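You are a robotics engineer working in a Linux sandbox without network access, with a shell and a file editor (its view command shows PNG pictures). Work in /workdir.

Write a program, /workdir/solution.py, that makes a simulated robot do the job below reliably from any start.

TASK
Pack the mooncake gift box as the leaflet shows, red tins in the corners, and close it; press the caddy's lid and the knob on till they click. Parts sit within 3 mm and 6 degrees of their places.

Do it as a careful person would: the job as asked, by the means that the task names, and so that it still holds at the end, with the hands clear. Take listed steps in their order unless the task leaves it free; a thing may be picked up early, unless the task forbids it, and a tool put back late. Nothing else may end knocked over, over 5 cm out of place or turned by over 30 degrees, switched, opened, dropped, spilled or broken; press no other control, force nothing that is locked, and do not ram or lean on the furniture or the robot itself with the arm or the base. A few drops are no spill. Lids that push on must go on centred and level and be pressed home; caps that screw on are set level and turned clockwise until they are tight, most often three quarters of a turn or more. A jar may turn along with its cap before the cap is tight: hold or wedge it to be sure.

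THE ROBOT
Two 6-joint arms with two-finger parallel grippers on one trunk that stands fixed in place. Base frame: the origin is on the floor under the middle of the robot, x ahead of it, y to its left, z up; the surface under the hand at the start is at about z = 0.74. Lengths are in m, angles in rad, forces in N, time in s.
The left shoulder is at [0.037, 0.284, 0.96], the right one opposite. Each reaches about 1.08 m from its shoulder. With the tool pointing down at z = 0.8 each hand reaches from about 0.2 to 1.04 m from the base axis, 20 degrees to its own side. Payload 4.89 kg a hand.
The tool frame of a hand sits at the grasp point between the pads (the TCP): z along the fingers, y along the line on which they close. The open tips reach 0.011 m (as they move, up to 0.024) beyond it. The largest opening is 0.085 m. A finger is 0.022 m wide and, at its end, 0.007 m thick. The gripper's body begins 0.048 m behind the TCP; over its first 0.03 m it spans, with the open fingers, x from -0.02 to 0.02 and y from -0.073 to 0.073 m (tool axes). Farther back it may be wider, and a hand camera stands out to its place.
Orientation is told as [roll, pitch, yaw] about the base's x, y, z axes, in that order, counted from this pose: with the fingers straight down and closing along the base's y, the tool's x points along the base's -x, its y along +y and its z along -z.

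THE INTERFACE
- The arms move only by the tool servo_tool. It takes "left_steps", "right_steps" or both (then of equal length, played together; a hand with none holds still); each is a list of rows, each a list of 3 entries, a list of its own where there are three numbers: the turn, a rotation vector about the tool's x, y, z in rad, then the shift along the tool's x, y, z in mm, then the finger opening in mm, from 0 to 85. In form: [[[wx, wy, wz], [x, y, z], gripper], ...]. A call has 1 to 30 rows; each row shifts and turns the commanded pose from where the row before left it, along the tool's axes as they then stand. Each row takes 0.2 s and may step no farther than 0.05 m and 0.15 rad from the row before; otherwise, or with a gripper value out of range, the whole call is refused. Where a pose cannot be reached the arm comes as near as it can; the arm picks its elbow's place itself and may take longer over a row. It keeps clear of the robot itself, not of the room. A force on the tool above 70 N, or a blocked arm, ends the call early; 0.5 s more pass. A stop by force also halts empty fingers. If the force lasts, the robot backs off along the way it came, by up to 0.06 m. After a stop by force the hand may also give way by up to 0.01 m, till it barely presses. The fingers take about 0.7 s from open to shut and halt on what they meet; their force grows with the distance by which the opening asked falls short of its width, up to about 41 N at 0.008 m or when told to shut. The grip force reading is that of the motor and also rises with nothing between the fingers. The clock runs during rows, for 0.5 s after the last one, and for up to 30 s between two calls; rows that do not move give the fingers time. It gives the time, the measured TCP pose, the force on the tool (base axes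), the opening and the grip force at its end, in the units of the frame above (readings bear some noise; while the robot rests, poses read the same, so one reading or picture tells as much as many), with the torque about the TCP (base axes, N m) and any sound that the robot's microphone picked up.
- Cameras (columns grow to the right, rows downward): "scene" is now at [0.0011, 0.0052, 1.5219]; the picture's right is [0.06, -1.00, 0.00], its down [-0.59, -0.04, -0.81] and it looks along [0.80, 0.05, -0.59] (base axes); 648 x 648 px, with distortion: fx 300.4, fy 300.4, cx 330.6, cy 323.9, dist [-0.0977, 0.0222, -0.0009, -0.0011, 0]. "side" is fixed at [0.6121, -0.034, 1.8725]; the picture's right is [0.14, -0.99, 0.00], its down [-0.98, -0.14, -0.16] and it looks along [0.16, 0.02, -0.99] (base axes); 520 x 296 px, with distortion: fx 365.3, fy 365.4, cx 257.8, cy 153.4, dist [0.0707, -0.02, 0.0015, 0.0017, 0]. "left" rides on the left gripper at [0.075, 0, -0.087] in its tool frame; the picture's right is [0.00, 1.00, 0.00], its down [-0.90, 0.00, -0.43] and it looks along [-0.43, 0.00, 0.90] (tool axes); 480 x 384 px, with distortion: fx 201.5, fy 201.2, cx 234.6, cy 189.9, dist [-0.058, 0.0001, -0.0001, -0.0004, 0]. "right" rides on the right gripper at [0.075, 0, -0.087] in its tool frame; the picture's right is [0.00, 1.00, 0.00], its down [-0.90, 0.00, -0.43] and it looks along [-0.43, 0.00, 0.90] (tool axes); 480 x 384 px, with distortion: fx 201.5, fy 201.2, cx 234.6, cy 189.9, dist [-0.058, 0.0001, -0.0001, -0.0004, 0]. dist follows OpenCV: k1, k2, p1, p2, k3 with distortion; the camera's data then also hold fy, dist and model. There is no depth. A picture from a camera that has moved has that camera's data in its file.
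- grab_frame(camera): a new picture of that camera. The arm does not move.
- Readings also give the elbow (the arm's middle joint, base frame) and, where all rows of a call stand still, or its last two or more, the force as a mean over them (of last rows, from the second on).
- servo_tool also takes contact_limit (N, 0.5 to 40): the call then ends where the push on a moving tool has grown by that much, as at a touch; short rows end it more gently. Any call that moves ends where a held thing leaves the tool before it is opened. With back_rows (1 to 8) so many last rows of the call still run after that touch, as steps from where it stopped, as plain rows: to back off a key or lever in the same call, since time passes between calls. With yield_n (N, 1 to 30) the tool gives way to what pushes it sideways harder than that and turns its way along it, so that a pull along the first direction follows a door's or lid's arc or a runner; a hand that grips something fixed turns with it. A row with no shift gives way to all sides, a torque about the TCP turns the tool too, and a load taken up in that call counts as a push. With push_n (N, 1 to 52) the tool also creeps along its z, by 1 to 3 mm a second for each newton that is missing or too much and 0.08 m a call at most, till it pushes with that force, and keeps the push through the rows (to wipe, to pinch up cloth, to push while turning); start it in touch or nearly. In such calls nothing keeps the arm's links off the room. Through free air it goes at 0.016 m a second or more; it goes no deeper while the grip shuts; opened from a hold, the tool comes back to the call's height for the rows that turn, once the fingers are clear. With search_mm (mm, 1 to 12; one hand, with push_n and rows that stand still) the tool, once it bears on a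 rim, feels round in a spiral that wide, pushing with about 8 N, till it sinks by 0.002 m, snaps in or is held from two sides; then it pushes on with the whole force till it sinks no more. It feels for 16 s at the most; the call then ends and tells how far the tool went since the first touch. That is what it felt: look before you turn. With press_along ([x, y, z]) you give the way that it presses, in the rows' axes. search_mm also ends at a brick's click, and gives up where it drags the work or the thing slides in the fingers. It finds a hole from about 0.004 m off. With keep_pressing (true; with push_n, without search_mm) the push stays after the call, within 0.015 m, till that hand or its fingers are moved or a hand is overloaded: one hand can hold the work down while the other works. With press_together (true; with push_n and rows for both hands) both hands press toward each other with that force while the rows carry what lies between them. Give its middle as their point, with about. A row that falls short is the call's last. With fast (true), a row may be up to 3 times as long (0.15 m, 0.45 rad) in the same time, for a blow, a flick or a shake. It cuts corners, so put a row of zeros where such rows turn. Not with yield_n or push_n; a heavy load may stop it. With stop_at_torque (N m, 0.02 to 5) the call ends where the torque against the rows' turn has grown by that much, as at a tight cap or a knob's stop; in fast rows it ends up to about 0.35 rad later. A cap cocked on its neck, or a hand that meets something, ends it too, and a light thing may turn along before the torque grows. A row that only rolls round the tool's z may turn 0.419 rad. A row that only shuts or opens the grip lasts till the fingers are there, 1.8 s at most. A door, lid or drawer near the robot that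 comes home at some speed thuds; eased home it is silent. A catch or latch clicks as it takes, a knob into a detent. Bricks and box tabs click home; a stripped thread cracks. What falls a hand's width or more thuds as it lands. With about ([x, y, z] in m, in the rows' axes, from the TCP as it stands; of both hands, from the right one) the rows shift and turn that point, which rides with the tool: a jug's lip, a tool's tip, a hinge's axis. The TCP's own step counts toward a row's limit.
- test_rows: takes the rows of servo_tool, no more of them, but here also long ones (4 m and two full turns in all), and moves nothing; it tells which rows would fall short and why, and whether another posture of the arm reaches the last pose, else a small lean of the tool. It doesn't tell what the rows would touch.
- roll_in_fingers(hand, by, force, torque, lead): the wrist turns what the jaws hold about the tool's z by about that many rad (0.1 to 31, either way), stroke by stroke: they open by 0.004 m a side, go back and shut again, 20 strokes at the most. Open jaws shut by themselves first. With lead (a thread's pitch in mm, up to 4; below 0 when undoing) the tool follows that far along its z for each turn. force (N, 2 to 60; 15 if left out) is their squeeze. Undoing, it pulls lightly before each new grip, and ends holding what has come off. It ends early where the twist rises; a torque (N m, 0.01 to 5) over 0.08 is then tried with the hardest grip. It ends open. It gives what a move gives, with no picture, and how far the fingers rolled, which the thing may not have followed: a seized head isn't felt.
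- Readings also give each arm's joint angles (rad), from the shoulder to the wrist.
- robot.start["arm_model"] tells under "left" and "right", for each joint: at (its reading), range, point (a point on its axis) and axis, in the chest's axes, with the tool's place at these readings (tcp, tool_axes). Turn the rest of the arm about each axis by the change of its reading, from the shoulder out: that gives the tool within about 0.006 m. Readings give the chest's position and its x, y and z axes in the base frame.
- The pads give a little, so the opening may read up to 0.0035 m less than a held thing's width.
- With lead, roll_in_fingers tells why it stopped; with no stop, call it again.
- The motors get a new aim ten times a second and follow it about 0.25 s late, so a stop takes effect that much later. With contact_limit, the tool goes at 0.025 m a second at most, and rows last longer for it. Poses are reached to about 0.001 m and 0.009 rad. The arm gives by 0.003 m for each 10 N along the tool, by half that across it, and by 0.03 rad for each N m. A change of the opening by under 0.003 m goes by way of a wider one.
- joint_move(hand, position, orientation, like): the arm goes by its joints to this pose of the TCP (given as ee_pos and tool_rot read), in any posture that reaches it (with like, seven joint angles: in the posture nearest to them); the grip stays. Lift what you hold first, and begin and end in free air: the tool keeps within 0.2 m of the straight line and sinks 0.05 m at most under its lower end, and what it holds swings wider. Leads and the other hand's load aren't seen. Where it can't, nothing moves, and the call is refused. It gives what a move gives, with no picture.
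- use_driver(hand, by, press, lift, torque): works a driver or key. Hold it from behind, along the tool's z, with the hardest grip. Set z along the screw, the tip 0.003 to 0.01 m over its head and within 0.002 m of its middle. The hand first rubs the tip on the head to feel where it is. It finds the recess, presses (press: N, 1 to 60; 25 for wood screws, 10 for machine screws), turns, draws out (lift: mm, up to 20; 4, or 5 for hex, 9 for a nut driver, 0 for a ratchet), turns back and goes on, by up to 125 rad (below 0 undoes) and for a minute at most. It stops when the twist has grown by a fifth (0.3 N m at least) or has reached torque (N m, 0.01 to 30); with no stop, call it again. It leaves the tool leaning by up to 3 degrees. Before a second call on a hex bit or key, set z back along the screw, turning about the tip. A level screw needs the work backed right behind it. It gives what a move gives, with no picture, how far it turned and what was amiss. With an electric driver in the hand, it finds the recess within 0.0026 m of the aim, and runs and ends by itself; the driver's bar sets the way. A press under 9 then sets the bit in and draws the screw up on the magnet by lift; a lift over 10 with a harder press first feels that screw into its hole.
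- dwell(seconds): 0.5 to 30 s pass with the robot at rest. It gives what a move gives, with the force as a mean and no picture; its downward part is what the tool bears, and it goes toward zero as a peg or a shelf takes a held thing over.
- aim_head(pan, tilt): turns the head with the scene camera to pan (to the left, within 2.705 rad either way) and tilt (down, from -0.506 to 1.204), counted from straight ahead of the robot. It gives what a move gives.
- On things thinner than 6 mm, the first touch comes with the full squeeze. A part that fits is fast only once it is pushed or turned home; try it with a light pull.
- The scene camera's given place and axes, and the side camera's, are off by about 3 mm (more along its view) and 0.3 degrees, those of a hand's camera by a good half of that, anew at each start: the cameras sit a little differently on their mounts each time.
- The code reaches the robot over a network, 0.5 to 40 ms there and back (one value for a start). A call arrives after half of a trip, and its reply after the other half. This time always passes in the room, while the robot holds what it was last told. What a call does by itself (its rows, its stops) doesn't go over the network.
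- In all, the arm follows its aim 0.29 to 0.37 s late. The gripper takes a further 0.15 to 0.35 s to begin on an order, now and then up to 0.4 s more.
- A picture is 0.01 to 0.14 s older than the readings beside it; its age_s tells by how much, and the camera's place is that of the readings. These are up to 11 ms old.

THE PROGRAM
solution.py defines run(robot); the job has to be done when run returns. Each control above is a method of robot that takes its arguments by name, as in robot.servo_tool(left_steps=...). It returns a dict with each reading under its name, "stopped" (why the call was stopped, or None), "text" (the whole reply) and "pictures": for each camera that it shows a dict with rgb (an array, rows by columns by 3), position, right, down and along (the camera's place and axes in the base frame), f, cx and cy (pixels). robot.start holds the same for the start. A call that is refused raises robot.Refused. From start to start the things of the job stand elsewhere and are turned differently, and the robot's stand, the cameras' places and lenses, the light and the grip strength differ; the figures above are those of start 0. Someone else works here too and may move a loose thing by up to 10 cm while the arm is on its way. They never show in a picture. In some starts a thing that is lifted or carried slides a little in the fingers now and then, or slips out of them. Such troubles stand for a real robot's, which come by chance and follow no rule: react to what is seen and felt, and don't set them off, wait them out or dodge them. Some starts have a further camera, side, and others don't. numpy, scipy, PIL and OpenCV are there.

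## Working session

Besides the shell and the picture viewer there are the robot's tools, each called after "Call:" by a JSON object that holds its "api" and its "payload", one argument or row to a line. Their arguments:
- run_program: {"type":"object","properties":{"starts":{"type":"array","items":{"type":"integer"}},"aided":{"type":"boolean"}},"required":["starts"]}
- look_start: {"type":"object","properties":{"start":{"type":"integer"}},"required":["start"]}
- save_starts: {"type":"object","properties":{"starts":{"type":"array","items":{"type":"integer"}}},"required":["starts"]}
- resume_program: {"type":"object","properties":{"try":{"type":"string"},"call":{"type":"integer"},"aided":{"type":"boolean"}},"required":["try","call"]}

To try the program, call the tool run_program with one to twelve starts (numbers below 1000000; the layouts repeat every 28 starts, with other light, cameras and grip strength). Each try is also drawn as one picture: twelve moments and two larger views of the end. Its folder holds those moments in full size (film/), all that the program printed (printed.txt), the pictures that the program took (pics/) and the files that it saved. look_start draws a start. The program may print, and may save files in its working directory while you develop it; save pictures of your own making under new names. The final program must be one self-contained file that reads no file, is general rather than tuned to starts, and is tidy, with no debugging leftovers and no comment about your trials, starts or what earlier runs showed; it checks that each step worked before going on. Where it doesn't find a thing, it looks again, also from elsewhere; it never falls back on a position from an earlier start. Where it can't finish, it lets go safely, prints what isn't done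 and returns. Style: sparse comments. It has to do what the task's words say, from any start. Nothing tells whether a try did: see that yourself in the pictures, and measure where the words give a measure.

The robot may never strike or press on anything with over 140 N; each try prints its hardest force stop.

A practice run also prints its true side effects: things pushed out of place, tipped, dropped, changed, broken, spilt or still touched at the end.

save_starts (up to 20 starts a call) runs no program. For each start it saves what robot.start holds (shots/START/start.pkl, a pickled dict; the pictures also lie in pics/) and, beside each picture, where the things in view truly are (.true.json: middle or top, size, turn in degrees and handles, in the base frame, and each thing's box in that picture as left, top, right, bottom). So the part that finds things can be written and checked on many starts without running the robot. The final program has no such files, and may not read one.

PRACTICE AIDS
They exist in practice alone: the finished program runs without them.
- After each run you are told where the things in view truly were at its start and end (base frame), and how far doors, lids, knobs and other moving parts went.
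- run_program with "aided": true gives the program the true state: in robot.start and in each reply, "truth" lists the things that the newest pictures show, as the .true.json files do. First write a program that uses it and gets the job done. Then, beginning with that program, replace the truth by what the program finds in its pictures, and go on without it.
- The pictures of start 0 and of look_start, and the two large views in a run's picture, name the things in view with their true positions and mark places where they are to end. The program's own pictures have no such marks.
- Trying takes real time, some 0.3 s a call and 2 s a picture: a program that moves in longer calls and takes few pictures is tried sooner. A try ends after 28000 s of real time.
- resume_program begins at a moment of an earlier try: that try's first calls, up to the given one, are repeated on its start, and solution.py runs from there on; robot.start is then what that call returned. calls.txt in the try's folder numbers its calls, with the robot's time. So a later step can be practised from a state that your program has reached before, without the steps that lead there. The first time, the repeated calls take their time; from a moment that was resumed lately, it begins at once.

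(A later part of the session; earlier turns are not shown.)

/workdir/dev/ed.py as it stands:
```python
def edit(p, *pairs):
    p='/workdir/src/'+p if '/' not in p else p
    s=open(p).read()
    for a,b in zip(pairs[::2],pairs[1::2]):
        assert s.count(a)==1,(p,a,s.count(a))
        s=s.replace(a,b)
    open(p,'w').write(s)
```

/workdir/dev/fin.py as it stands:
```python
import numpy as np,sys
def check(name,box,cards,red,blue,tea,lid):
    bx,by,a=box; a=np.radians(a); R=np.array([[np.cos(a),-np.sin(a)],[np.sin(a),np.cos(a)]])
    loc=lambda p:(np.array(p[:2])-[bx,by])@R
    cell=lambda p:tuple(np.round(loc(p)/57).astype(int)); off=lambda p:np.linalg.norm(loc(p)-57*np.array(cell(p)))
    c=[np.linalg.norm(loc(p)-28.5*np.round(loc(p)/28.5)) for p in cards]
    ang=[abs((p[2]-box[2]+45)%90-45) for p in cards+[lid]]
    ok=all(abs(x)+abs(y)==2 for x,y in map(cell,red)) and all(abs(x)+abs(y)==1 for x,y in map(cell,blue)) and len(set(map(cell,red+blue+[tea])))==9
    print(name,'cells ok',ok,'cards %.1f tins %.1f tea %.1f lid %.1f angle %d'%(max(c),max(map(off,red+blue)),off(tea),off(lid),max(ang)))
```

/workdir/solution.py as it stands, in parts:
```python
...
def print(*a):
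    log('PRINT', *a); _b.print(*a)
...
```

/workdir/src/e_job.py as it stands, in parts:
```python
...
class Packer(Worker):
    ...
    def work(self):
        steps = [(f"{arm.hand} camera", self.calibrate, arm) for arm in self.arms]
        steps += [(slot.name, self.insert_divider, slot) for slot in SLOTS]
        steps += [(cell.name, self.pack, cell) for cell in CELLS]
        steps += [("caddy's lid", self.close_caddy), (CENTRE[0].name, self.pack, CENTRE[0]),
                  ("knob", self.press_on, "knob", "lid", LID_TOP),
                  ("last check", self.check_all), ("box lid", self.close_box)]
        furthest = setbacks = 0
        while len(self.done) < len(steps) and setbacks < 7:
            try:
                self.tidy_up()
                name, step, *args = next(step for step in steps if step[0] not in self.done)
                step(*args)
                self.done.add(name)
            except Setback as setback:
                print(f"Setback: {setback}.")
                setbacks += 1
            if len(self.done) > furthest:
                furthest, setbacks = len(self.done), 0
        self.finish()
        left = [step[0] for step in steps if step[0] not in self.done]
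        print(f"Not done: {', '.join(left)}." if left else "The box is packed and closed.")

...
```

View /workdir/pics/far21.png

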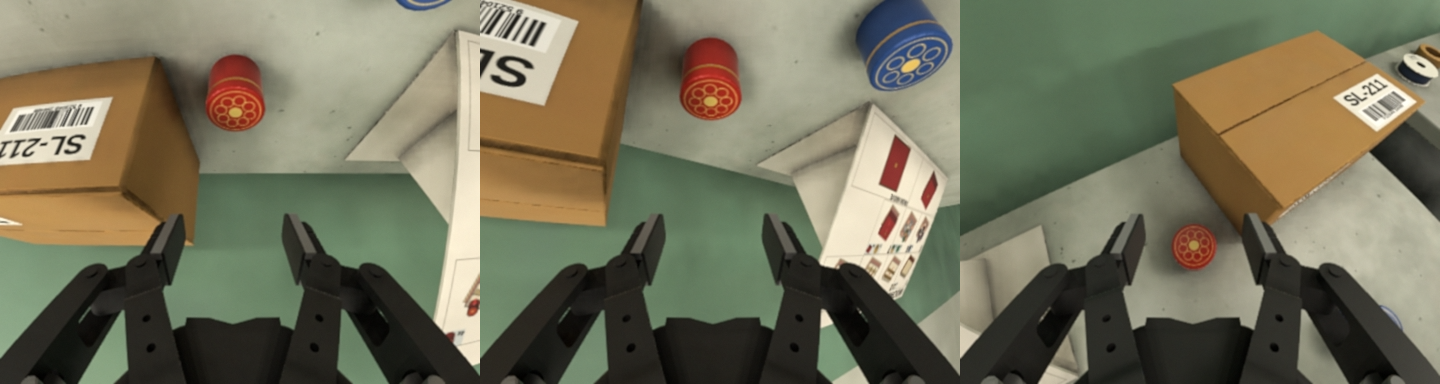

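```bash
cd /workdir && python - <<'E'
exec(open('/workdir/dev/ed.py').read())
edit('e_job.py','setbacks < 7:','setbacks < 9:')
E
cat src/*.py > solution.py && cp solution.py dev/solution_055.py && python - <<'E'
import ast,re
s=open('/workdir/solution.py').read(); t=ast.parse(s)
defs=[n.name for n in ast.walk(t) if isinstance(n,(ast.FunctionDef,ast.ClassDef))]
defs+=[x.id for n in t.body if isinstance(n,ast.Assign) for tg in n.targets for x in ast.walk(tg) if isinstance(x,ast.Name)]
defs+=[a.name for n in t.body if isinstance(n,(ast.Import,ast.ImportFrom)) for a in n.names if not a.asname]
print('unused:',[d for d in defs if len(re.findall(r'\b'+d+r'\b',s))<2 and not d.startswith('__')])
print('long:',[i for i,l in enumerate(s.splitlines()) if len(l)>120], 'lines',s.count('\n'))
E
grep -n "open(\|pickle\|imwrite\|truth\|print(\|sleep" solution.py; grep -n "^\s*#" solution.py | cut -c1-150
```

```text
unused: ['run']
long: [] lines 1827
1805:                print(f"Setback: {setback}.")
1811:        print(f"Not done: {', '.join(left)}." if left else "The box is packed and closed.")
18:# Sizes of the parts; profiles are (radius, height), and heights count from each part's foot.
100:# ---------------------------------------------------------------- pictures
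228:# ---------------------------------------------------------------- outlines
229:# An outline gives, for an eye in the part's frame, its edges as (colour, points, along, inward).
392:# ---------------------------------------------------------------- finding things
394:# The footprint is a rectangle (half) grown by a radius; the patch is a radius and a height that show the colour.
620:# ---------------------------------------------------------------- parts that have fallen
691:# Each of these tells how clearly a view bears out which end of a part is its top.
784:# ---------------------------------------------------------------- arms
922:# ---------------------------------------------------------------- choosing grasps
924:# Per kind: width in the fingers, height of the fingertips over the part's foot, room to open beside it.
938:# Behind this line the leaflet and other tall things may stand.
943:# A grip's pose is the tool's, in the part's frame; a plan's turns are those of that frame at the source and the target.
944:# The slack eases the limits for a grip that has been taken, since it never comes out exactly as planned.
1197:# ---------------------------------------------------------------- the job
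1199:# Views as (x, y, tilt) over the table, and as (yaw, height, tilt) over a point.
1206:# Yaw of each look at a packed part, and how far the part may then stand from the middle of its place.
1208:# Pitch of a divider, and its low corner's shift from the wall and height, as it goes in.
1264:    # ---- moving
1312:    # ---- looking
1409:    # ---- handling parts
1610:    # ---- dividers
1678:    # ---- tins
1737:    # ---- lids
1776:    # ---- the whole
```

Call:
{"api": "run_program", "payload": {
  "starts": [2023,2024,2025,2026,2027,2028,2029,2032,2035,2037,2040,2043]
}}

```text
start 2023: the program ran to its end; ended at 985 s after 544 calls; force stops 0; side effects: none; picture: runs/055_start2023/film.png
truly, at the start (base frame, m): 
truly, at the end (base frame, m): mooncake box base middle [0.828, -0.053, 0.758], turned -90.0 degrees; slotted card divider middle [0.828, -0.024, 0.761], turned 180.0 degrees; slotted card divider middle [0.828, -0.082, 0.761], turned -180.0 degrees; slotted card divider middle [0.857, -0.053, 0.761], turned -90.0 degrees; slotted card divider middle [0.799, -0.052, 0.761], turned -90.0 degrees; lotus mooncake tin middle [0.771, -0.11, 0.769], turned 130.0 degrees; lotus mooncake tin middle [0.885, 0.003, 0.769], turned 75.0 degrees; lotus mooncake tin middle [0.77, 0.003, 0.769], turned -74.0 degrees; lotus mooncake tin middle [0.886, -0.11, 0.769], turned -12.0 degrees; bean mooncake tin middle [0.828, -0.11, 0.769], turned 78.0 degrees; bean mooncake tin middle [0.771, -0.054, 0.769], turned -75.0 degrees; bean mooncake tin middle [0.828, 0.004, 0.769], turned 3.0 degrees; bean mooncake tin middle [0.886, -0.053, 0.769], turned 164.0 degrees; tea caddy middle [0.828, -0.053, 0.767], turned 39.0 degrees;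 mooncake box lid middle [0.828, -0.052, 0.775], turned -90.0 degrees; tea caddy lid middle [0.828, -0.053, 0.785], turned -76.0 degrees
Setback: the divider slipped out of the fingers.
Setback: the fingers missed the divider.
Setback: the fingers missed the divider.
Setback: the fingers missed the divider.
Setback: the red tin slipped out of the fingers.
The box is packed and closed.

start 2024: the program ran to its end; ended at 846 s after 488 calls; force stops 0; side effects: none; picture: runs/055_start2024/film.png
truly, at the start (base frame, m): mooncake box base middle [0.897, 0.03, 0.758], turned 81.0 degrees; slotted card divider middle [0.663, -0.259, 0.759], turned -92.0 degrees; slotted card divider middle [0.699, -0.26, 0.759], turned -92.0 degrees; slotted card divider middle [0.735, -0.261, 0.759], turned -92.0 degrees; slotted card divider middle [0.771, -0.263, 0.759], turned -92.0 degrees; lotus mooncake tin middle [0.851, -0.237, 0.762], turned 56.0 degrees; lotus mooncake tin middle [0.916, -0.358, 0.762], turned -43.0 degrees; lotus mooncake tin middle [0.939, -0.242, 0.762], turned -3.0 degrees; lotus mooncake tin middle [0.831, -0.379, 0.762], turned -46.0 degrees; bean mooncake tin middle [1.024, -0.419, 0.762], turned 149.0 degrees; bean mooncake tin middle [0.756, -0.481, 0.762], turned 154.0 degrees; bean mooncake tin middle [0.863, -0.144, 0.762], turned -96.0 degrees; bean mooncake tin middle [0.938, -0.512, 0.762], turned -54.0 degrees; tea caddy middle [0.751, 0.385, 0.76], turned -13.0 degrees; mooncake box lid middle [0.916, 0.363, 0.771], turned 83.0 degrees; tea caddy lid middle [0.726, -0.04, 0.746], turned 24.0 degrees
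truly, at the end (base frame, m): mooncake box base middle [0.895, 0.03, 0.758], turned 81.0 degrees; slotted card divider middle [0.9, 0.058, 0.761], turned -9.0 degrees; slotted card divider middle [0.891, 0.002, 0.761], turned -9.0 degrees; slotted card divider middle [0.924, 0.026, 0.761], turned -99.0 degrees; slotted card divider middle [0.867, 0.034, 0.761], turned -99.0 degrees; lotus mooncake tin middle [0.961, 0.077, 0.769], turned 75.0 degrees; lotus mooncake tin middle [0.831, -0.018, 0.769], turned -24.0 degrees; lotus mooncake tin middle [0.847, 0.095, 0.769], turned 18.0 degrees; lotus mooncake tin middle [0.942, -0.036, 0.769], turned -24.0 degrees; bean mooncake tin middle [0.951, 0.02, 0.769], turned -156.0 degrees; bean mooncake tin middle [0.838, 0.039, 0.769], turned -156.0 degrees; bean mooncake tin middle [0.904, 0.086, 0.769], turned -87.0 degrees; bean mooncake tin middle [0.886, -0.027, 0.769], turned -32.0 degrees; tea caddy middle [0.895, 0.031, 0.767], turned -67.0 degrees; mooncake box lid middle [0.896, 0.031, 0.775], turned 81.0 degrees; tea caddy lid middle [0.895, 0.031, 0.785], turned 0.0 degrees
Setback: the divider slipped out of the fingers.
Setback: the box lid has moved.
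Setback: the box lid slipped out of the fingers.
The box is packed and closed.

start 2025: the program ran to its end; ended at 683 s after 411 calls; force stops 0; side effects: none; picture: runs/055_start2025/film.png
truly, at the start (base frame, m): 
truly, at the end (base frame, m): mooncake box base middle [0.76, 0.045, 0.758], turned 97.0 degrees; slotted card divider middle [0.756, 0.074, 0.761], turned 7.0 degrees; slotted card divider middle [0.764, 0.016, 0.761], turned -173.0 degrees; slotted card divider middle [0.789, 0.049, 0.761], turned -83.0 degrees; slotted card divider middle [0.731, 0.041, 0.761], turned -83.0 degrees; lotus mooncake tin middle [0.696, 0.095, 0.769], turned 40.0 degrees; lotus mooncake tin middle [0.823, -0.004, 0.769], turned 179.0 degrees; lotus mooncake tin middle [0.809, 0.108, 0.769], turned -11.0 degrees; lotus mooncake tin middle [0.71, -0.019, 0.769], turned 88.0 degrees; bean mooncake tin middle [0.816, 0.052, 0.769], turned 130.0 degrees; bean mooncake tin middle [0.703, 0.038, 0.769], turned 96.0 degrees; bean mooncake tin middle [0.753, 0.101, 0.769], turned -50.0 degrees; bean mooncake tin middle [0.766, -0.012, 0.769], turned -80.0 degrees; tea caddy middle [0.76, 0.045, 0.767], turned -120.0 degrees; mooncake box lid middle [0.759, 0.044, 0.775], turned -83.0 degrees; tea caddy lid middle [0.76, 0.045, 0.785], turned 60.0 degrees
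The box is packed and closed.

start 2026: the program ran to its end; ended at 823 s after 471 calls; force stops 0; side effects: none; picture: runs/055_start2026/film.png
truly, at the start (base frame, m): 
truly, at the end (base frame, m): mooncake box base middle [0.827, 0.017, 0.758], turned -89.0 degrees; slotted card divider middle [0.826, 0.046, 0.761], turned 1.0 degrees; slotted card divider middle [0.827, -0.012, 0.761], turned -179.0 degrees; slotted card divider middle [0.855, 0.018, 0.761], turned -89.0 degrees; slotted card divider middle [0.798, 0.017, 0.761], turned -89.0 degrees; lotus mooncake tin middle [0.77, -0.041, 0.769], turned 34.0 degrees; lotus mooncake tin middle [0.768, 0.072, 0.769], turned -146.0 degrees; lotus mooncake tin middle [0.882, 0.074, 0.769], turned -37.0 degrees; lotus mooncake tin middle [0.884, -0.039, 0.769], turned 5.0 degrees; bean mooncake tin middle [0.825, 0.074, 0.769], turned 112.0 degrees; bean mooncake tin middle [0.828, -0.04, 0.769], turned 138.0 degrees; bean mooncake tin middle [0.883, 0.017, 0.769], turned 53.0 degrees; bean mooncake tin middle [0.77, 0.016, 0.769], turned 98.0 degrees; tea caddy middle [0.826, 0.017, 0.767], turned -158.0 degrees; mooncake box lid middle [0.826, 0.017, 0.775], turned 1.0 degrees; tea caddy lid middle [0.826, 0.017, 0.785], turned -80.0 degrees
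Setback: the fingers missed the caddy's lid.
Setback: the caddy's lid has moved.
Setback: the closed caddy slipped out of the fingers.
Setback: the box lid slipped out of the fingers.
The box is packed and closed.

start 2027: the program ran to its end; ended at 842 s after 468 calls; force stops 0; side effects: none; picture: runs/055_start2027/film.png
truly, at the start (base frame, m): mooncake box base middle [0.888, 0.123, 0.758], turned 12.0 degrees; slotted card divider middle [0.649, -0.137, 0.759], turned -88.0 degrees; slotted card divider middle [0.685, -0.136, 0.759], turned -88.0 degrees; slotted card divider middle [0.721, -0.135, 0.759], turned -88.0 degrees; slotted card divider middle [0.757, -0.134, 0.759], turned -88.0 degrees; lotus mooncake tin middle [0.856, -0.109, 0.762], turned 75.0 degrees; lotus mooncake tin middle [0.829, -0.254, 0.762], turned -122.0 degrees; lotus mooncake tin middle [0.722, -0.314, 0.762], turned 113.0 degrees; lotus mooncake tin middle [1.026, -0.206, 0.762], turned -82.0 degrees; bean mooncake tin middle [0.942, -0.05, 0.762], turned -44.0 degrees; bean mooncake tin middle [0.979, -0.301, 0.762], turned 69.0 degrees; bean mooncake tin middle [0.714, 0.056, 0.762], turned -127.0 degrees; bean mooncake tin middle [0.941, -0.168, 0.762], turned 162.0 degrees; tea caddy middle [0.702, 0.154, 0.76], turned -72.0 degrees; mooncake box lid middle [0.882, 0.434, 0.771], turned 24.0 degrees; tea caddy lid middle [0.675, 0.556, 0.746], turned -103.0 degrees
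truly, at the end (base frame, m): mooncake box base middle [0.887, 0.126, 0.758], turned 12.0 degrees; slotted card divider middle [0.881, 0.154, 0.761], turned 13.0 degrees; slotted card divider middle [0.893, 0.097, 0.761], turned 12.0 degrees; slotted card divider middle [0.915, 0.131, 0.761], turned -78.0 degrees; slotted card divider middle [0.859, 0.119, 0.761], turned -78.0 degrees; lotus mooncake tin middle [0.956, 0.084, 0.769], turned 81.0 degrees; lotus mooncake tin middle [0.843, 0.058, 0.769], turned -107.0 degrees; lotus mooncake tin middle [0.93, 0.194, 0.769], turned 137.0 degrees; lotus mooncake tin middle [0.819, 0.17, 0.769], turned -56.0 degrees; bean mooncake tin middle [0.942, 0.138, 0.769], turned -58.0 degrees; bean mooncake tin middle [0.831, 0.115, 0.769], turned 140.0 degrees; bean mooncake tin middle [0.875, 0.181, 0.769], turned -116.0 degrees; bean mooncake tin middle [0.899, 0.07, 0.769], turned 175.0 degrees; tea caddy middle [0.886, 0.126, 0.767], turned -89.0 degrees; mooncake box lid middle [0.887, 0.126, 0.775], turned 12.0 degrees; tea caddy lid middle [0.886, 0.126, 0.785], turned -165.0 degrees
Setback: the knob slipped out of the fingers.
The box is packed and closed.

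start 2028: the program ran to its end; ended at 819 s after 457 calls; force stops 0; side effects: none; picture: runs/055_start2028/film.png
truly, at the start (base frame, m): mooncake box base middle [0.865, 0.094, 0.758], turned -87.0 degrees; slotted card divider middle [0.693, -0.103, 0.759], turned -107.0 degrees; slotted card divider middle [0.728, -0.113, 0.759], turned -107.0 degrees; slotted card divider middle [0.762, -0.124, 0.759], turned -107.0 degrees; slotted card divider middle [0.797, -0.134, 0.759], turned -107.0 degrees; lotus mooncake tin middle [0.883, -0.308, 0.762], turned -30.0 degrees; lotus mooncake tin middle [0.72, -0.262, 0.762], turned 156.0 degrees; lotus mooncake tin middle [0.937, -0.117, 0.762], turned -170.0 degrees; lotus mooncake tin middle [0.907, -0.209, 0.762], turned 111.0 degrees; bean mooncake tin middle [0.707, 0.156, 0.762], turned -71.0 degrees; bean mooncake tin middle [0.788, -0.369, 0.762], turned -172.0 degrees; bean mooncake tin middle [0.92, -0.39, 0.762], turned -98.0 degrees; bean mooncake tin middle [1.048, -0.219, 0.762], turned 56.0 degrees; tea caddy middle [0.701, 0.262, 0.76], turned -76.0 degrees; mooncake box lid middle [0.866, 0.346, 0.771], turned 9.0 degrees; tea caddy lid middle [0.673, 0.39, 0.746], turned -35.0 degrees
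truly, at the end (base frame, m): mooncake box base middle [0.865, 0.098, 0.758], turned -87.0 degrees; slotted card divider middle [0.863, 0.126, 0.761], turned 3.0 degrees; slotted card divider middle [0.866, 0.069, 0.761], turned 3.0 degrees; slotted card divider middle [0.894, 0.099, 0.761], turned -87.0 degrees; slotted card divider middle [0.836, 0.096, 0.761], turned -87.0 degrees; lotus mooncake tin middle [0.811, 0.037, 0.769], turned -12.0 degrees; lotus mooncake tin middle [0.918, 0.159, 0.769], turned -170.0 degrees; lotus mooncake tin middle [0.804, 0.15, 0.769], turned -154.0 degrees; lotus mooncake tin middle [0.925, 0.043, 0.769], turned 132.0 degrees; bean mooncake tin middle [0.922, 0.101, 0.769], turned -114.0 degrees; bean mooncake tin middle [0.807, 0.093, 0.769], turned -108.0 degrees; bean mooncake tin middle [0.868, 0.041, 0.769], turned -66.0 degrees; bean mooncake tin middle [0.862, 0.154, 0.769], turned 76.0 degrees; tea caddy middle [0.864, 0.097, 0.767], turned -102.0 degrees; mooncake box lid middle [0.864, 0.097, 0.775], turned 3.0 degrees; tea caddy lid middle [0.864, 0.097, 0.785], turned -75.0 degrees
The box is packed and closed.

start 2029: the program ran to its end; ended at 735 s after 432 calls; force stops 0; side effects: none; picture: runs/055_start2029/film.png
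truly, at the start (base frame, m): mooncake box base middle [0.827, 0.138, 0.758], turned -90.0 degrees; slotted card divider middle [0.679, -0.101, 0.759], turned -101.0 degrees; slotted card divider middle [0.715, -0.107, 0.759], turned -101.0 degrees; slotted card divider middle [0.75, -0.114, 0.759], turned -101.0 degrees; slotted card divider middle [0.785, -0.121, 0.759], turned -101.0 degrees; lotus mooncake tin middle [0.672, 0.067, 0.762], turned -124.0 degrees; lotus mooncake tin middle [0.864, -0.126, 0.762], turned -71.0 degrees; lotus mooncake tin middle [0.906, -0.265, 0.762], turned -143.0 degrees; lotus mooncake tin middle [1.07, -0.19, 0.762], turned -13.0 degrees; bean mooncake tin middle [0.94, -0.386, 0.762], turned -152.0 degrees; bean mooncake tin middle [0.697, -0.294, 0.762], turned -46.0 degrees; bean mooncake tin middle [0.992, -0.001, 0.762], turned 171.0 degrees; bean mooncake tin middle [0.951, -0.163, 0.762], turned -36.0 degrees; tea caddy middle [0.677, 0.219, 0.76], turned -128.0 degrees; mooncake box lid middle [0.846, 0.433, 0.771], turned -116.0 degrees; tea caddy lid middle [0.66, 0.346, 0.746], turned -116.0 degrees
truly, at the end (base frame, m): mooncake box base middle [0.829, 0.141, 0.758], turned -90.0 degrees; slotted card divider middle [0.829, 0.17, 0.761], turned 0.0 degrees; slotted card divider middle [0.83, 0.112, 0.761], turned 0.0 degrees; slotted card divider middle [0.858, 0.141, 0.761], turned -90.0 degrees; slotted card divider middle [0.801, 0.14, 0.761], turned -90.0 degrees; lotus mooncake tin middle [0.886, 0.199, 0.769], turned -112.0 degrees; lotus mooncake tin middle [0.772, 0.085, 0.769], turned -50.0 degrees; lotus mooncake tin middle [0.771, 0.198, 0.769], turned -111.0 degrees; lotus mooncake tin middle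 [0.886, 0.084, 0.769], turned 3.0 degrees; bean mooncake tin middle [0.772, 0.142, 0.769], turned -94.0 degrees; bean mooncake tin middle [0.829, 0.198, 0.769], turned -17.0 degrees; bean mooncake tin middle [0.886, 0.142, 0.769], turned -177.0 degrees; bean mooncake tin middle [0.829, 0.084, 0.769], turned -19.0 degrees; tea caddy middle [0.831, 0.141, 0.767], turned -159.0 degrees; mooncake box lid middle [0.828, 0.141, 0.775], turned -180.0 degrees; tea caddy lid middle [0.831, 0.141, 0.785], turned -161.0 degrees
The box is packed and closed.

start 2032: the program ran to its end; ended at 911 s after 504 calls; force stops 0; side effects: none; picture: runs/055_start2032/film.png
truly, at the start (base frame, m): 
truly, at the end (base frame, m): mooncake box base middle [0.843, 0.2, 0.758], turned -120.0 degrees; slotted card divider middle [0.857, 0.225, 0.761], turned -30.0 degrees; slotted card divider middle [0.829, 0.175, 0.761], turned -30.0 degrees; slotted card divider middle [0.868, 0.186, 0.761], turned 60.0 degrees; slotted card divider middle [0.818, 0.214, 0.761], turned 60.0 degrees; lotus mooncake tin middle [0.821, 0.279, 0.769], turned -59.0 degrees; lotus mooncake tin middle [0.765, 0.179, 0.769], turned -100.0 degrees; lotus mooncake tin middle [0.864, 0.122, 0.769], turned 22.0 degrees; lotus mooncake tin middle [0.921, 0.221, 0.769], turned 103.0 degrees; bean mooncake tin middle [0.892, 0.172, 0.769], turned -141.0 degrees; bean mooncake tin middle [0.793, 0.228, 0.769], turned 20.0 degrees; bean mooncake tin middle [0.871, 0.249, 0.769], turned 127.0 degrees; bean mooncake tin middle [0.815, 0.15, 0.769], turned -136.0 degrees; tea caddy middle [0.842, 0.2, 0.767], turned -89.0 degrees; mooncake box lid middle [0.843, 0.201, 0.775],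 turned 61.0 degrees; tea caddy lid middle [0.842, 0.2, 0.785], turned -31.0 degrees
Setback: the fingers missed the red tin.
Setback: the red tin has moved.
Setback: the fingers missed the blue tin.
Setback: the blue tin had to be brought within reach first.
The box is packed and closed.

start 2035: the program ran to its end; ended at 827 s after 463 calls; force stops 0; side effects: none; picture: runs/055_start2035/film.png
truly, at the start (base frame, m): 
truly, at the end (base frame, m): mooncake box base middle [0.866, 0.043, 0.758], turned -177.0 degrees; slotted card divider middle [0.864, 0.072, 0.761], turned 3.0 degrees; slotted card divider middle [0.867, 0.014, 0.761], turned 3.0 degrees; slotted card divider middle [0.894, 0.044, 0.761], turned -87.0 degrees; slotted card divider middle [0.837, 0.042, 0.761], turned -87.0 degrees; lotus mooncake tin middle [0.925, -0.011, 0.769], turned 94.0 degrees; lotus mooncake tin middle [0.812, -0.017, 0.769], turned -176.0 degrees; lotus mooncake tin middle [0.92, 0.103, 0.769], turned -7.0 degrees; lotus mooncake tin middle [0.806, 0.097, 0.769], turned -48.0 degrees; bean mooncake tin middle [0.862, 0.1, 0.769], turned -48.0 degrees; bean mooncake tin middle [0.922, 0.045, 0.769], turned -178.0 degrees; bean mooncake tin middle [0.808, 0.04, 0.769], turned 169.0 degrees; bean mooncake tin middle [0.868, -0.014, 0.769], turned -30.0 degrees; tea caddy middle [0.866, 0.043, 0.767], turned -57.0 degrees; mooncake box lid middle [0.866, 0.043, 0.775], turned 3.0 degrees; tea caddy lid middle [0.866, 0.043, 0.785], turned -22.0 degrees
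Setback: the fingers missed the blue tin.
Setback: the blue tin has moved.
Setback: the blue tin had to be brought within reach first.
The box is packed and closed.

start 2037: the program ran to its end; ended at 841 s after 499 calls; force stops 0; side effects: none; picture: runs/055_start2037/film.png
truly, at the start (base frame, m): 
truly, at the end (base frame, m): mooncake box base middle [0.869, -0.069, 0.758], turned 5.0 degrees; slotted card divider middle [0.866, -0.04, 0.761], turned -175.0 degrees; slotted card divider middle [0.871, -0.098, 0.761], turned -175.0 degrees; slotted card divider middle [0.897, -0.067, 0.761], turned -85.0 degrees; slotted card divider middle [0.84, -0.072, 0.761], turned -85.0 degrees; lotus mooncake tin middle [0.816, -0.131, 0.769], turned -69.0 degrees; lotus mooncake tin middle [0.921, -0.008, 0.769], turned 11.0 degrees; lotus mooncake tin middle [0.93, -0.121, 0.769], turned 6.0 degrees; lotus mooncake tin middle [0.807, -0.017, 0.769], turned 66.0 degrees; bean mooncake tin middle [0.864, -0.012, 0.769], turned 27.0 degrees; bean mooncake tin middle [0.873, -0.126, 0.769], turned -9.0 degrees; bean mooncake tin middle [0.812, -0.074, 0.769], turned 139.0 degrees; bean mooncake tin middle [0.925, -0.064, 0.769], turned 1.0 degrees; tea caddy middle [0.869, -0.069, 0.767], turned -18.0 degrees; mooncake box lid middle [0.869, -0.069, 0.775], turned -85.0 degrees; tea caddy lid middle [0.869, -0.069, 0.785], turned 125.0 degrees
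Setback: the fingers missed the red tin.
Setback: the fingers missed the red tin.
Setback: the red tin had to be brought within reach first.
Setback: the lid doesn't go on.
The box is packed and closed.

start 2040: the program ran to its end; ended at 794 s after 442 calls; force stops 0; side effects: none; picture: runs/055_start2040/film.png
truly, at the start (base frame, m): 
truly, at the end (base frame, m): mooncake box base middle [0.848, 0.096, 0.758], turned 118.0 degrees; slotted card divider middle [0.835, 0.121, 0.761], turned 28.0 degrees; slotted card divider middle [0.861, 0.07, 0.761], turned 28.0 degrees; slotted card divider middle [0.874, 0.109, 0.761], turned -63.0 degrees; slotted card divider middle [0.822, 0.082, 0.761], turned -62.0 degrees; lotus mooncake tin middle [0.923, 0.071, 0.769], turned 10.0 degrees; lotus mooncake tin middle [0.873, 0.172, 0.769], turned -74.0 degrees; lotus mooncake tin middle [0.77, 0.119, 0.769], turned -118.0 degrees; lotus mooncake tin middle [0.824, 0.019, 0.769], turned -171.0 degrees; bean mooncake tin middle [0.899, 0.122, 0.769], turned -5.0 degrees; bean mooncake tin middle [0.873, 0.045, 0.769], turned -53.0 degrees; bean mooncake tin middle [0.821, 0.147, 0.769], turned -178.0 degrees; bean mooncake tin middle [0.798, 0.069, 0.769], turned -30.0 degrees; tea caddy middle [0.847, 0.096, 0.767], turned -49.0 degrees; mooncake box lid middle [0.847, 0.096, 0.775], turned -62.0 degrees; tea caddy lid middle [0.847, 0.096, 0.785], turned -125.0 degrees
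Setback: the fingers missed the red tin.
Setback: the red tin has moved.
Setback: the red tin had to be brought within reach first.
The box is packed and closed.

start 2043: the program ran to its end; ended at 829 s after 470 calls; force stops 0; side effects: none; picture: runs/055_start2043/film.png
truly, at the start (base frame, m): mooncake box base middle [0.825, -0.074, 0.758], turned -91.0 degrees; slotted card divider middle [0.706, -0.317, 0.759], turned -71.0 degrees; slotted card divider middle [0.74, -0.305, 0.759], turned -71.0 degrees; slotted card divider middle [0.774, -0.293, 0.759], turned -71.0 degrees; slotted card divider middle [0.808, -0.281, 0.759], turned -71.0 degrees; lotus mooncake tin middle [0.737, 0.084, 0.762], turned 101.0 degrees; lotus mooncake tin middle [1.028, -0.435, 0.762], turned -179.0 degrees; lotus mooncake tin middle [0.806, -0.476, 0.762], turned 47.0 degrees; lotus mooncake tin middle [0.91, -0.514, 0.762], turned 174.0 degrees; bean mooncake tin middle [0.95, -0.238, 0.762], turned -144.0 degrees; bean mooncake tin middle [1.105, -0.316, 0.762], turned 102.0 degrees; bean mooncake tin middle [0.974, 0.04, 0.762], turned 6.0 degrees; bean mooncake tin middle [0.89, -0.408, 0.762], turned -92.0 degrees; tea caddy middle [0.664, -0.147, 0.76], turned -157.0 degrees; mooncake box lid middle [0.889, 0.195, 0.771], turned 2.0 degrees; tea caddy lid middle [0.714, 0.17, 0.746], turned 126.0 degrees
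truly, at the end (base frame, m): mooncake box base middle [0.821, -0.074, 0.758], turned -91.0 degrees; slotted card divider middle [0.821, -0.044, 0.761], turned -1.0 degrees; slotted card divider middle [0.821, -0.102, 0.761], turned -1.0 degrees; slotted card divider middle [0.85, -0.073, 0.761], turned 89.0 degrees; slotted card divider middle [0.792, -0.073, 0.761], turned 89.0 degrees; lotus mooncake tin middle [0.764, -0.015, 0.769], turned 105.0 degrees; lotus mooncake tin middle [0.878, -0.017, 0.769], turned -149.0 degrees; lotus mooncake tin middle [0.763, -0.13, 0.769], turned 74.0 degrees; lotus mooncake tin middle [0.877, -0.131, 0.769], turned -174.0 degrees; bean mooncake tin middle [0.82, -0.131, 0.769], turned -139.0 degrees; bean mooncake tin middle [0.764, -0.073, 0.769], turned 94.0 degrees; bean mooncake tin middle [0.821, -0.017, 0.769], turned 5.0 degrees; bean mooncake tin middle [0.879, -0.073, 0.769], turned -33.0 degrees; tea caddy middle [0.82, -0.074, 0.767], turned -142.0 degrees; mooncake box lid middle [0.82, -0.074, 0.775], turned -1.0 degrees; tea caddy lid middle [0.82, -0.074, 0.785], turned 111.0 degrees
Setback: the divider slipped out of the fingers.
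Setback: the blue tin had to be brought within reach first.
Setback: the blue tin has moved.
The box is packed and closed.
```

```bash
cd /workdir && python - <<'E'
exec(open('/workdir/dev/fin.py').read())
check(2023,(828,-53,-90),[(828,-24,180),(828,-82,-180),(857,-53,-90),(799,-52,-90)],[(771,-110),(885,3),(770,3),(886,-110)],[(828,-110),(771,-54),(828,4),(886,-53)],(828,-53),(828,-52,-90))
check(2024,(895,30,81),[(900,58,-9),(891,2,-9),(924,26,-99),(867,34,-99)],[(961,77),(831,-18),(847,95),(942,-36)],[(951,20),(838,39),(904,86),(886,-27)],(895,31),(896,31,81))
check(2025,(760,45,97),[(756,74,7),(764,16,-173),(789,49,-83),(731,41,-83)],[(696,95),(823,-4),(809,108),(710,-19)],[(816,52),(703,38),(753,101),(766,-12)],(760,45),(759,44,-83))
check(2026,(827,17,-89),[(826,46,1),(827,-12,-179),(855,18,-89),(798,17,-89)],[(770,-41),(768,72),(882,74),(884,-39)],[(825,74),(828,-40),(883,17),(770,16)],(826,17),(826,17,1))
check(2027,(887,126,12),[(881,154,13),(893,97,12),(915,131,-78),(859,119,-78)],[(956,84),(843,58),(930,194),(819,170)],[(942,138),(831,115),(875,181),(899,70)],(886,126),(887,126,12))
check(2028,(865,98,-87),[(863,126,3),(866,69,3),(894,99,-87),(836,96,-87)],[(811,37),(918,159),(804,150),(925,43)],[(922,101),(807,93),(868,41),(862,154)],(864,97),(864,97,3))
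check(2029,(829,141,-90),[(829,170,0),(830,112,0),(858,141,-90),(801,140,-90)],[(886,199),(772,85),(771,198),(886,84)],[(772,142),(829,198),(886,142),(829,84)],(831,141),(828,141,-180))
check(2032,(843,200,-120),[(857,225,-30),(829,175,-30),(868,186,60),(818,214,60)],[(821,279),(765,179),(864,122),(921,221)],[(892,172),(793,228),(871,249),(815,150)],(842,200),(843,201,61))
check(2035,(866,43,-177),[(864,72,3),(867,14,3),(894,44,-87),(837,42,-87)],[(925,-11),(812,-17),(920,103),(806,97)],[(862,100),(922,45),(808,40),(868,-14)],(866,43),(866,43,3))
check(2037,(869,-69,5),[(866,-40,-175),(871,-98,-175),(897,-67,-85),(840,-72,-85)],[(816,-131),(921,-8),(930,-121),(807,-17)],[(864,-12),(873,-126),(812,-74),(925,-64)],(869,-69),(869,-69,-85))
check(2040,(848,96,118),[(835,121,28),(861,70,28),(874,109,-63),(822,82,-62)],[(923,71),(873,172),(770,119),(824,19)],[(899,122),(873,45),(821,147),(798,69)],(847,96),(847,96,-62))
check(2043,(821,-74,-91),[(821,-44,-1),(821,-102,-1),(850,-73,89),(792,-73,89)],[(764,-15),(878,-17),(763,-130),(877,-131)],[(820,-131),(764,-73),(821,-17),(879,-73)],(820,-74),(820,-74,-1))
import cv2,glob
ims=[]
for r in sorted(glob.glob('/workdir/runs/055_*')):
    fs=sorted(glob.glob(r+'/pics/*.png'))
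    def blue(f):
        i=cv2.imread(f).astype(int); return ((i[...,0]-i[...,2])>35).sum()
    a=max(fs[-7:-3],key=blue)
    im=np.hstack([cv2.imread(f)[:300,90:390] for f in (a,fs[-1])]); cv2.putText(im,r[-4:],(5,20),0,0.7,(0,0,0),2); ims.append(im)
cv2.imwrite('/workdir/pics/ends55.png',np.vstack([np.hstack(ims[i:i+3]) for i in range(0,12,3)]))
E
cat runs/055_*/printed.txt | sed 's/the [a-z'"'"' ]* \(slipped\|has moved\|had to\)/X \1/; s/missed the.*/missed/' | sort | uniq -c; grep -l slipped runs/055_*/printed.txt | wc -l; cmp solution.py runs/055_start2043/solution.py && echo same
```

```text
2023 cells ok True cards 1.1 tins 1.4 tea 0.0 lid 1.0 angle 0
2024 cells ok True cards 1.0 tins 1.4 tea 1.0 lid 1.4 angle 0
2025 cells ok True cards 0.9 tins 1.0 tea 0.0 lid 1.4 angle 0
2026 cells ok True cards 0.7 tins 1.4 tea 1.0 lid 1.0 angle 0
2027 cells ok True cards 1.1 tins 2.4 tea 1.0 lid 0.0 angle 1
2028 cells ok True cards 0.7 tins 2.3 tea 1.4 lid 1.4 angle 0
2029 cells ok True cards 1.1 tins 1.0 tea 2.0 lid 1.0 angle 0
2032 cells ok True cards 0.4 tins 1.6 tea 1.0 lid 1.0 angle 1
2035 cells ok True cards 0.7 tins 1.3 tea 0.0 lid 0.0 angle 0
2037 cells ok True cards 0.8 tins 1.2 tea 0.0 lid 0.0 angle 0
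2040 cells ok True cards 1.0 tins 2.5 tea 1.0 lid 1.0 angle 1
2043 cells ok True cards 1.6 tins 2.2 tea 1.0 lid 1.0 angle 0
      5 Setback: X had to be brought within reach first.
      6 Setback: X has moved.
      8 Setback: X slipped out of the fingers.
     10 Setback: the fingers missed
      1 Setback: the lid doesn't go on.
     12 The box is packed and closed.
5
same
```

View /workdir/pics/ends55.png

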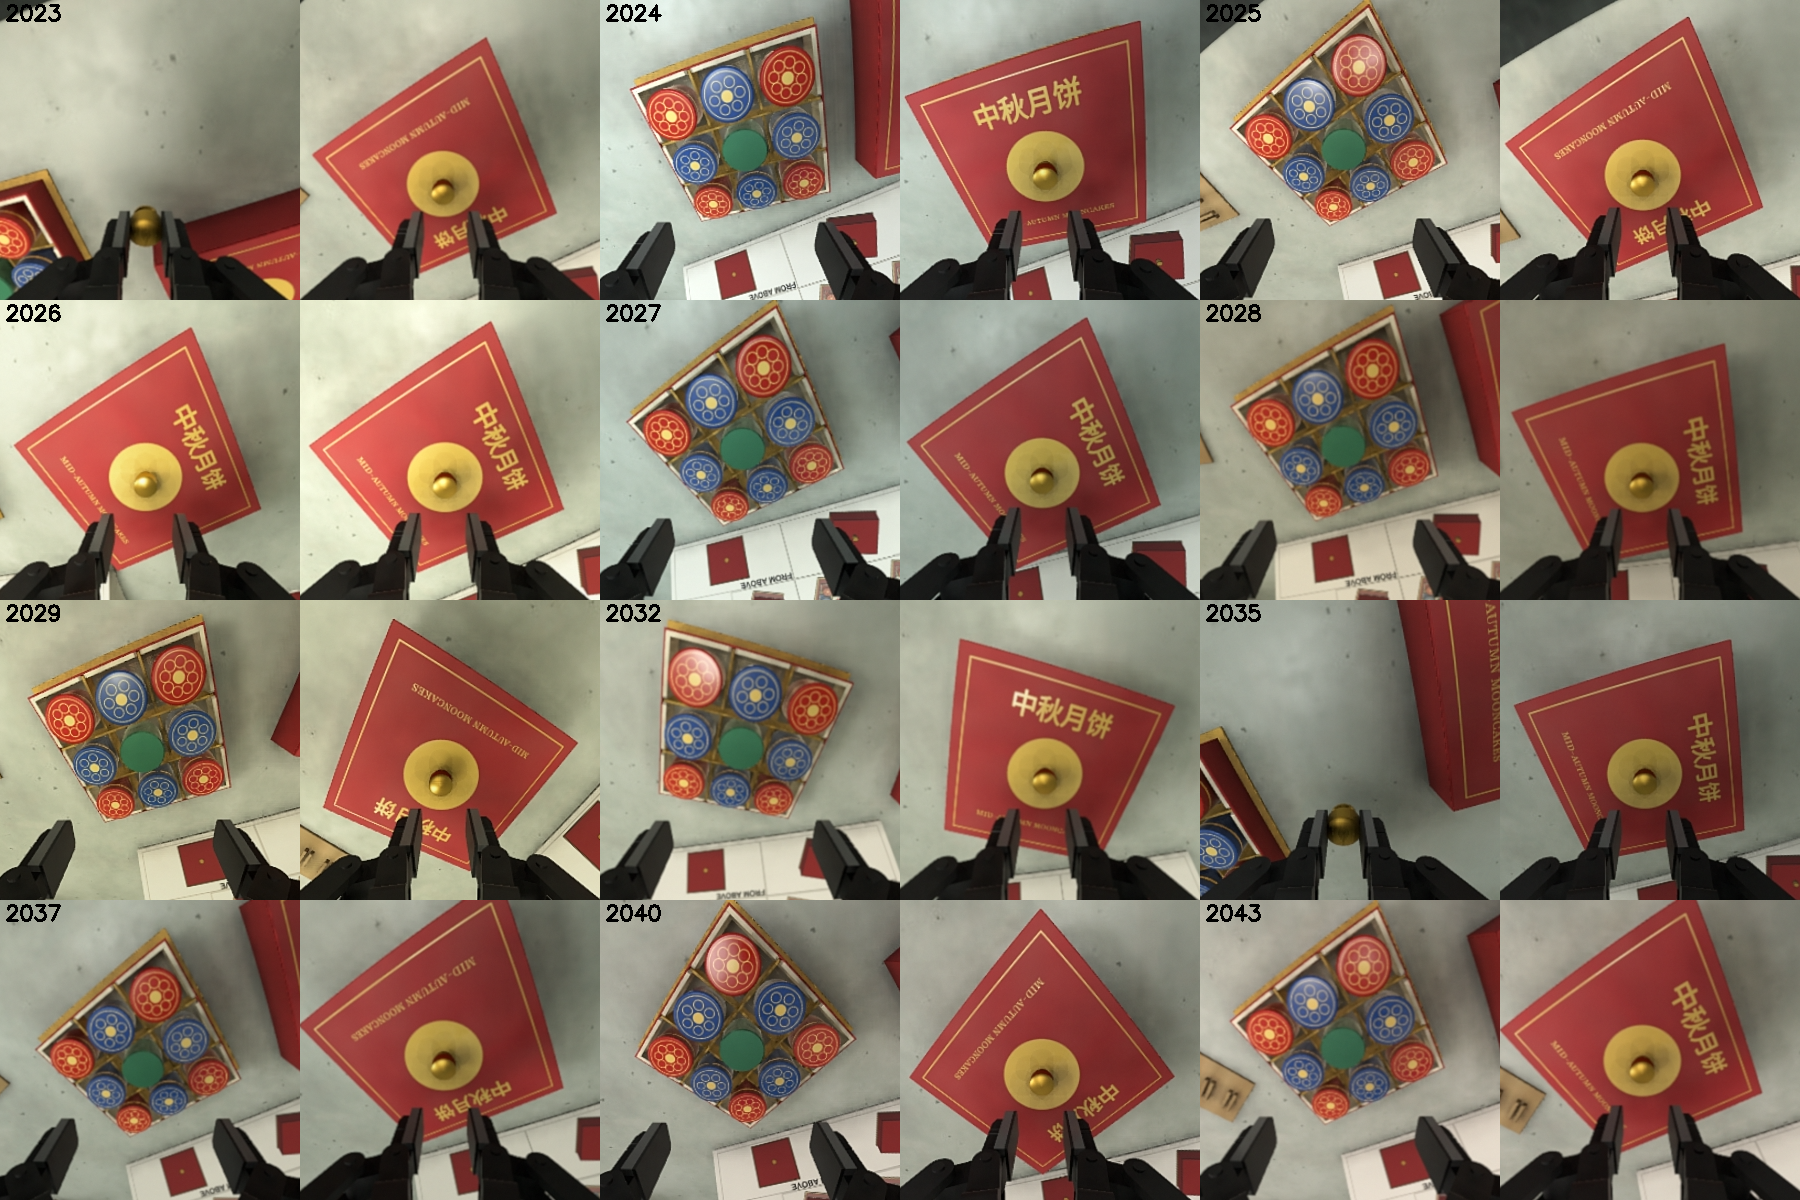

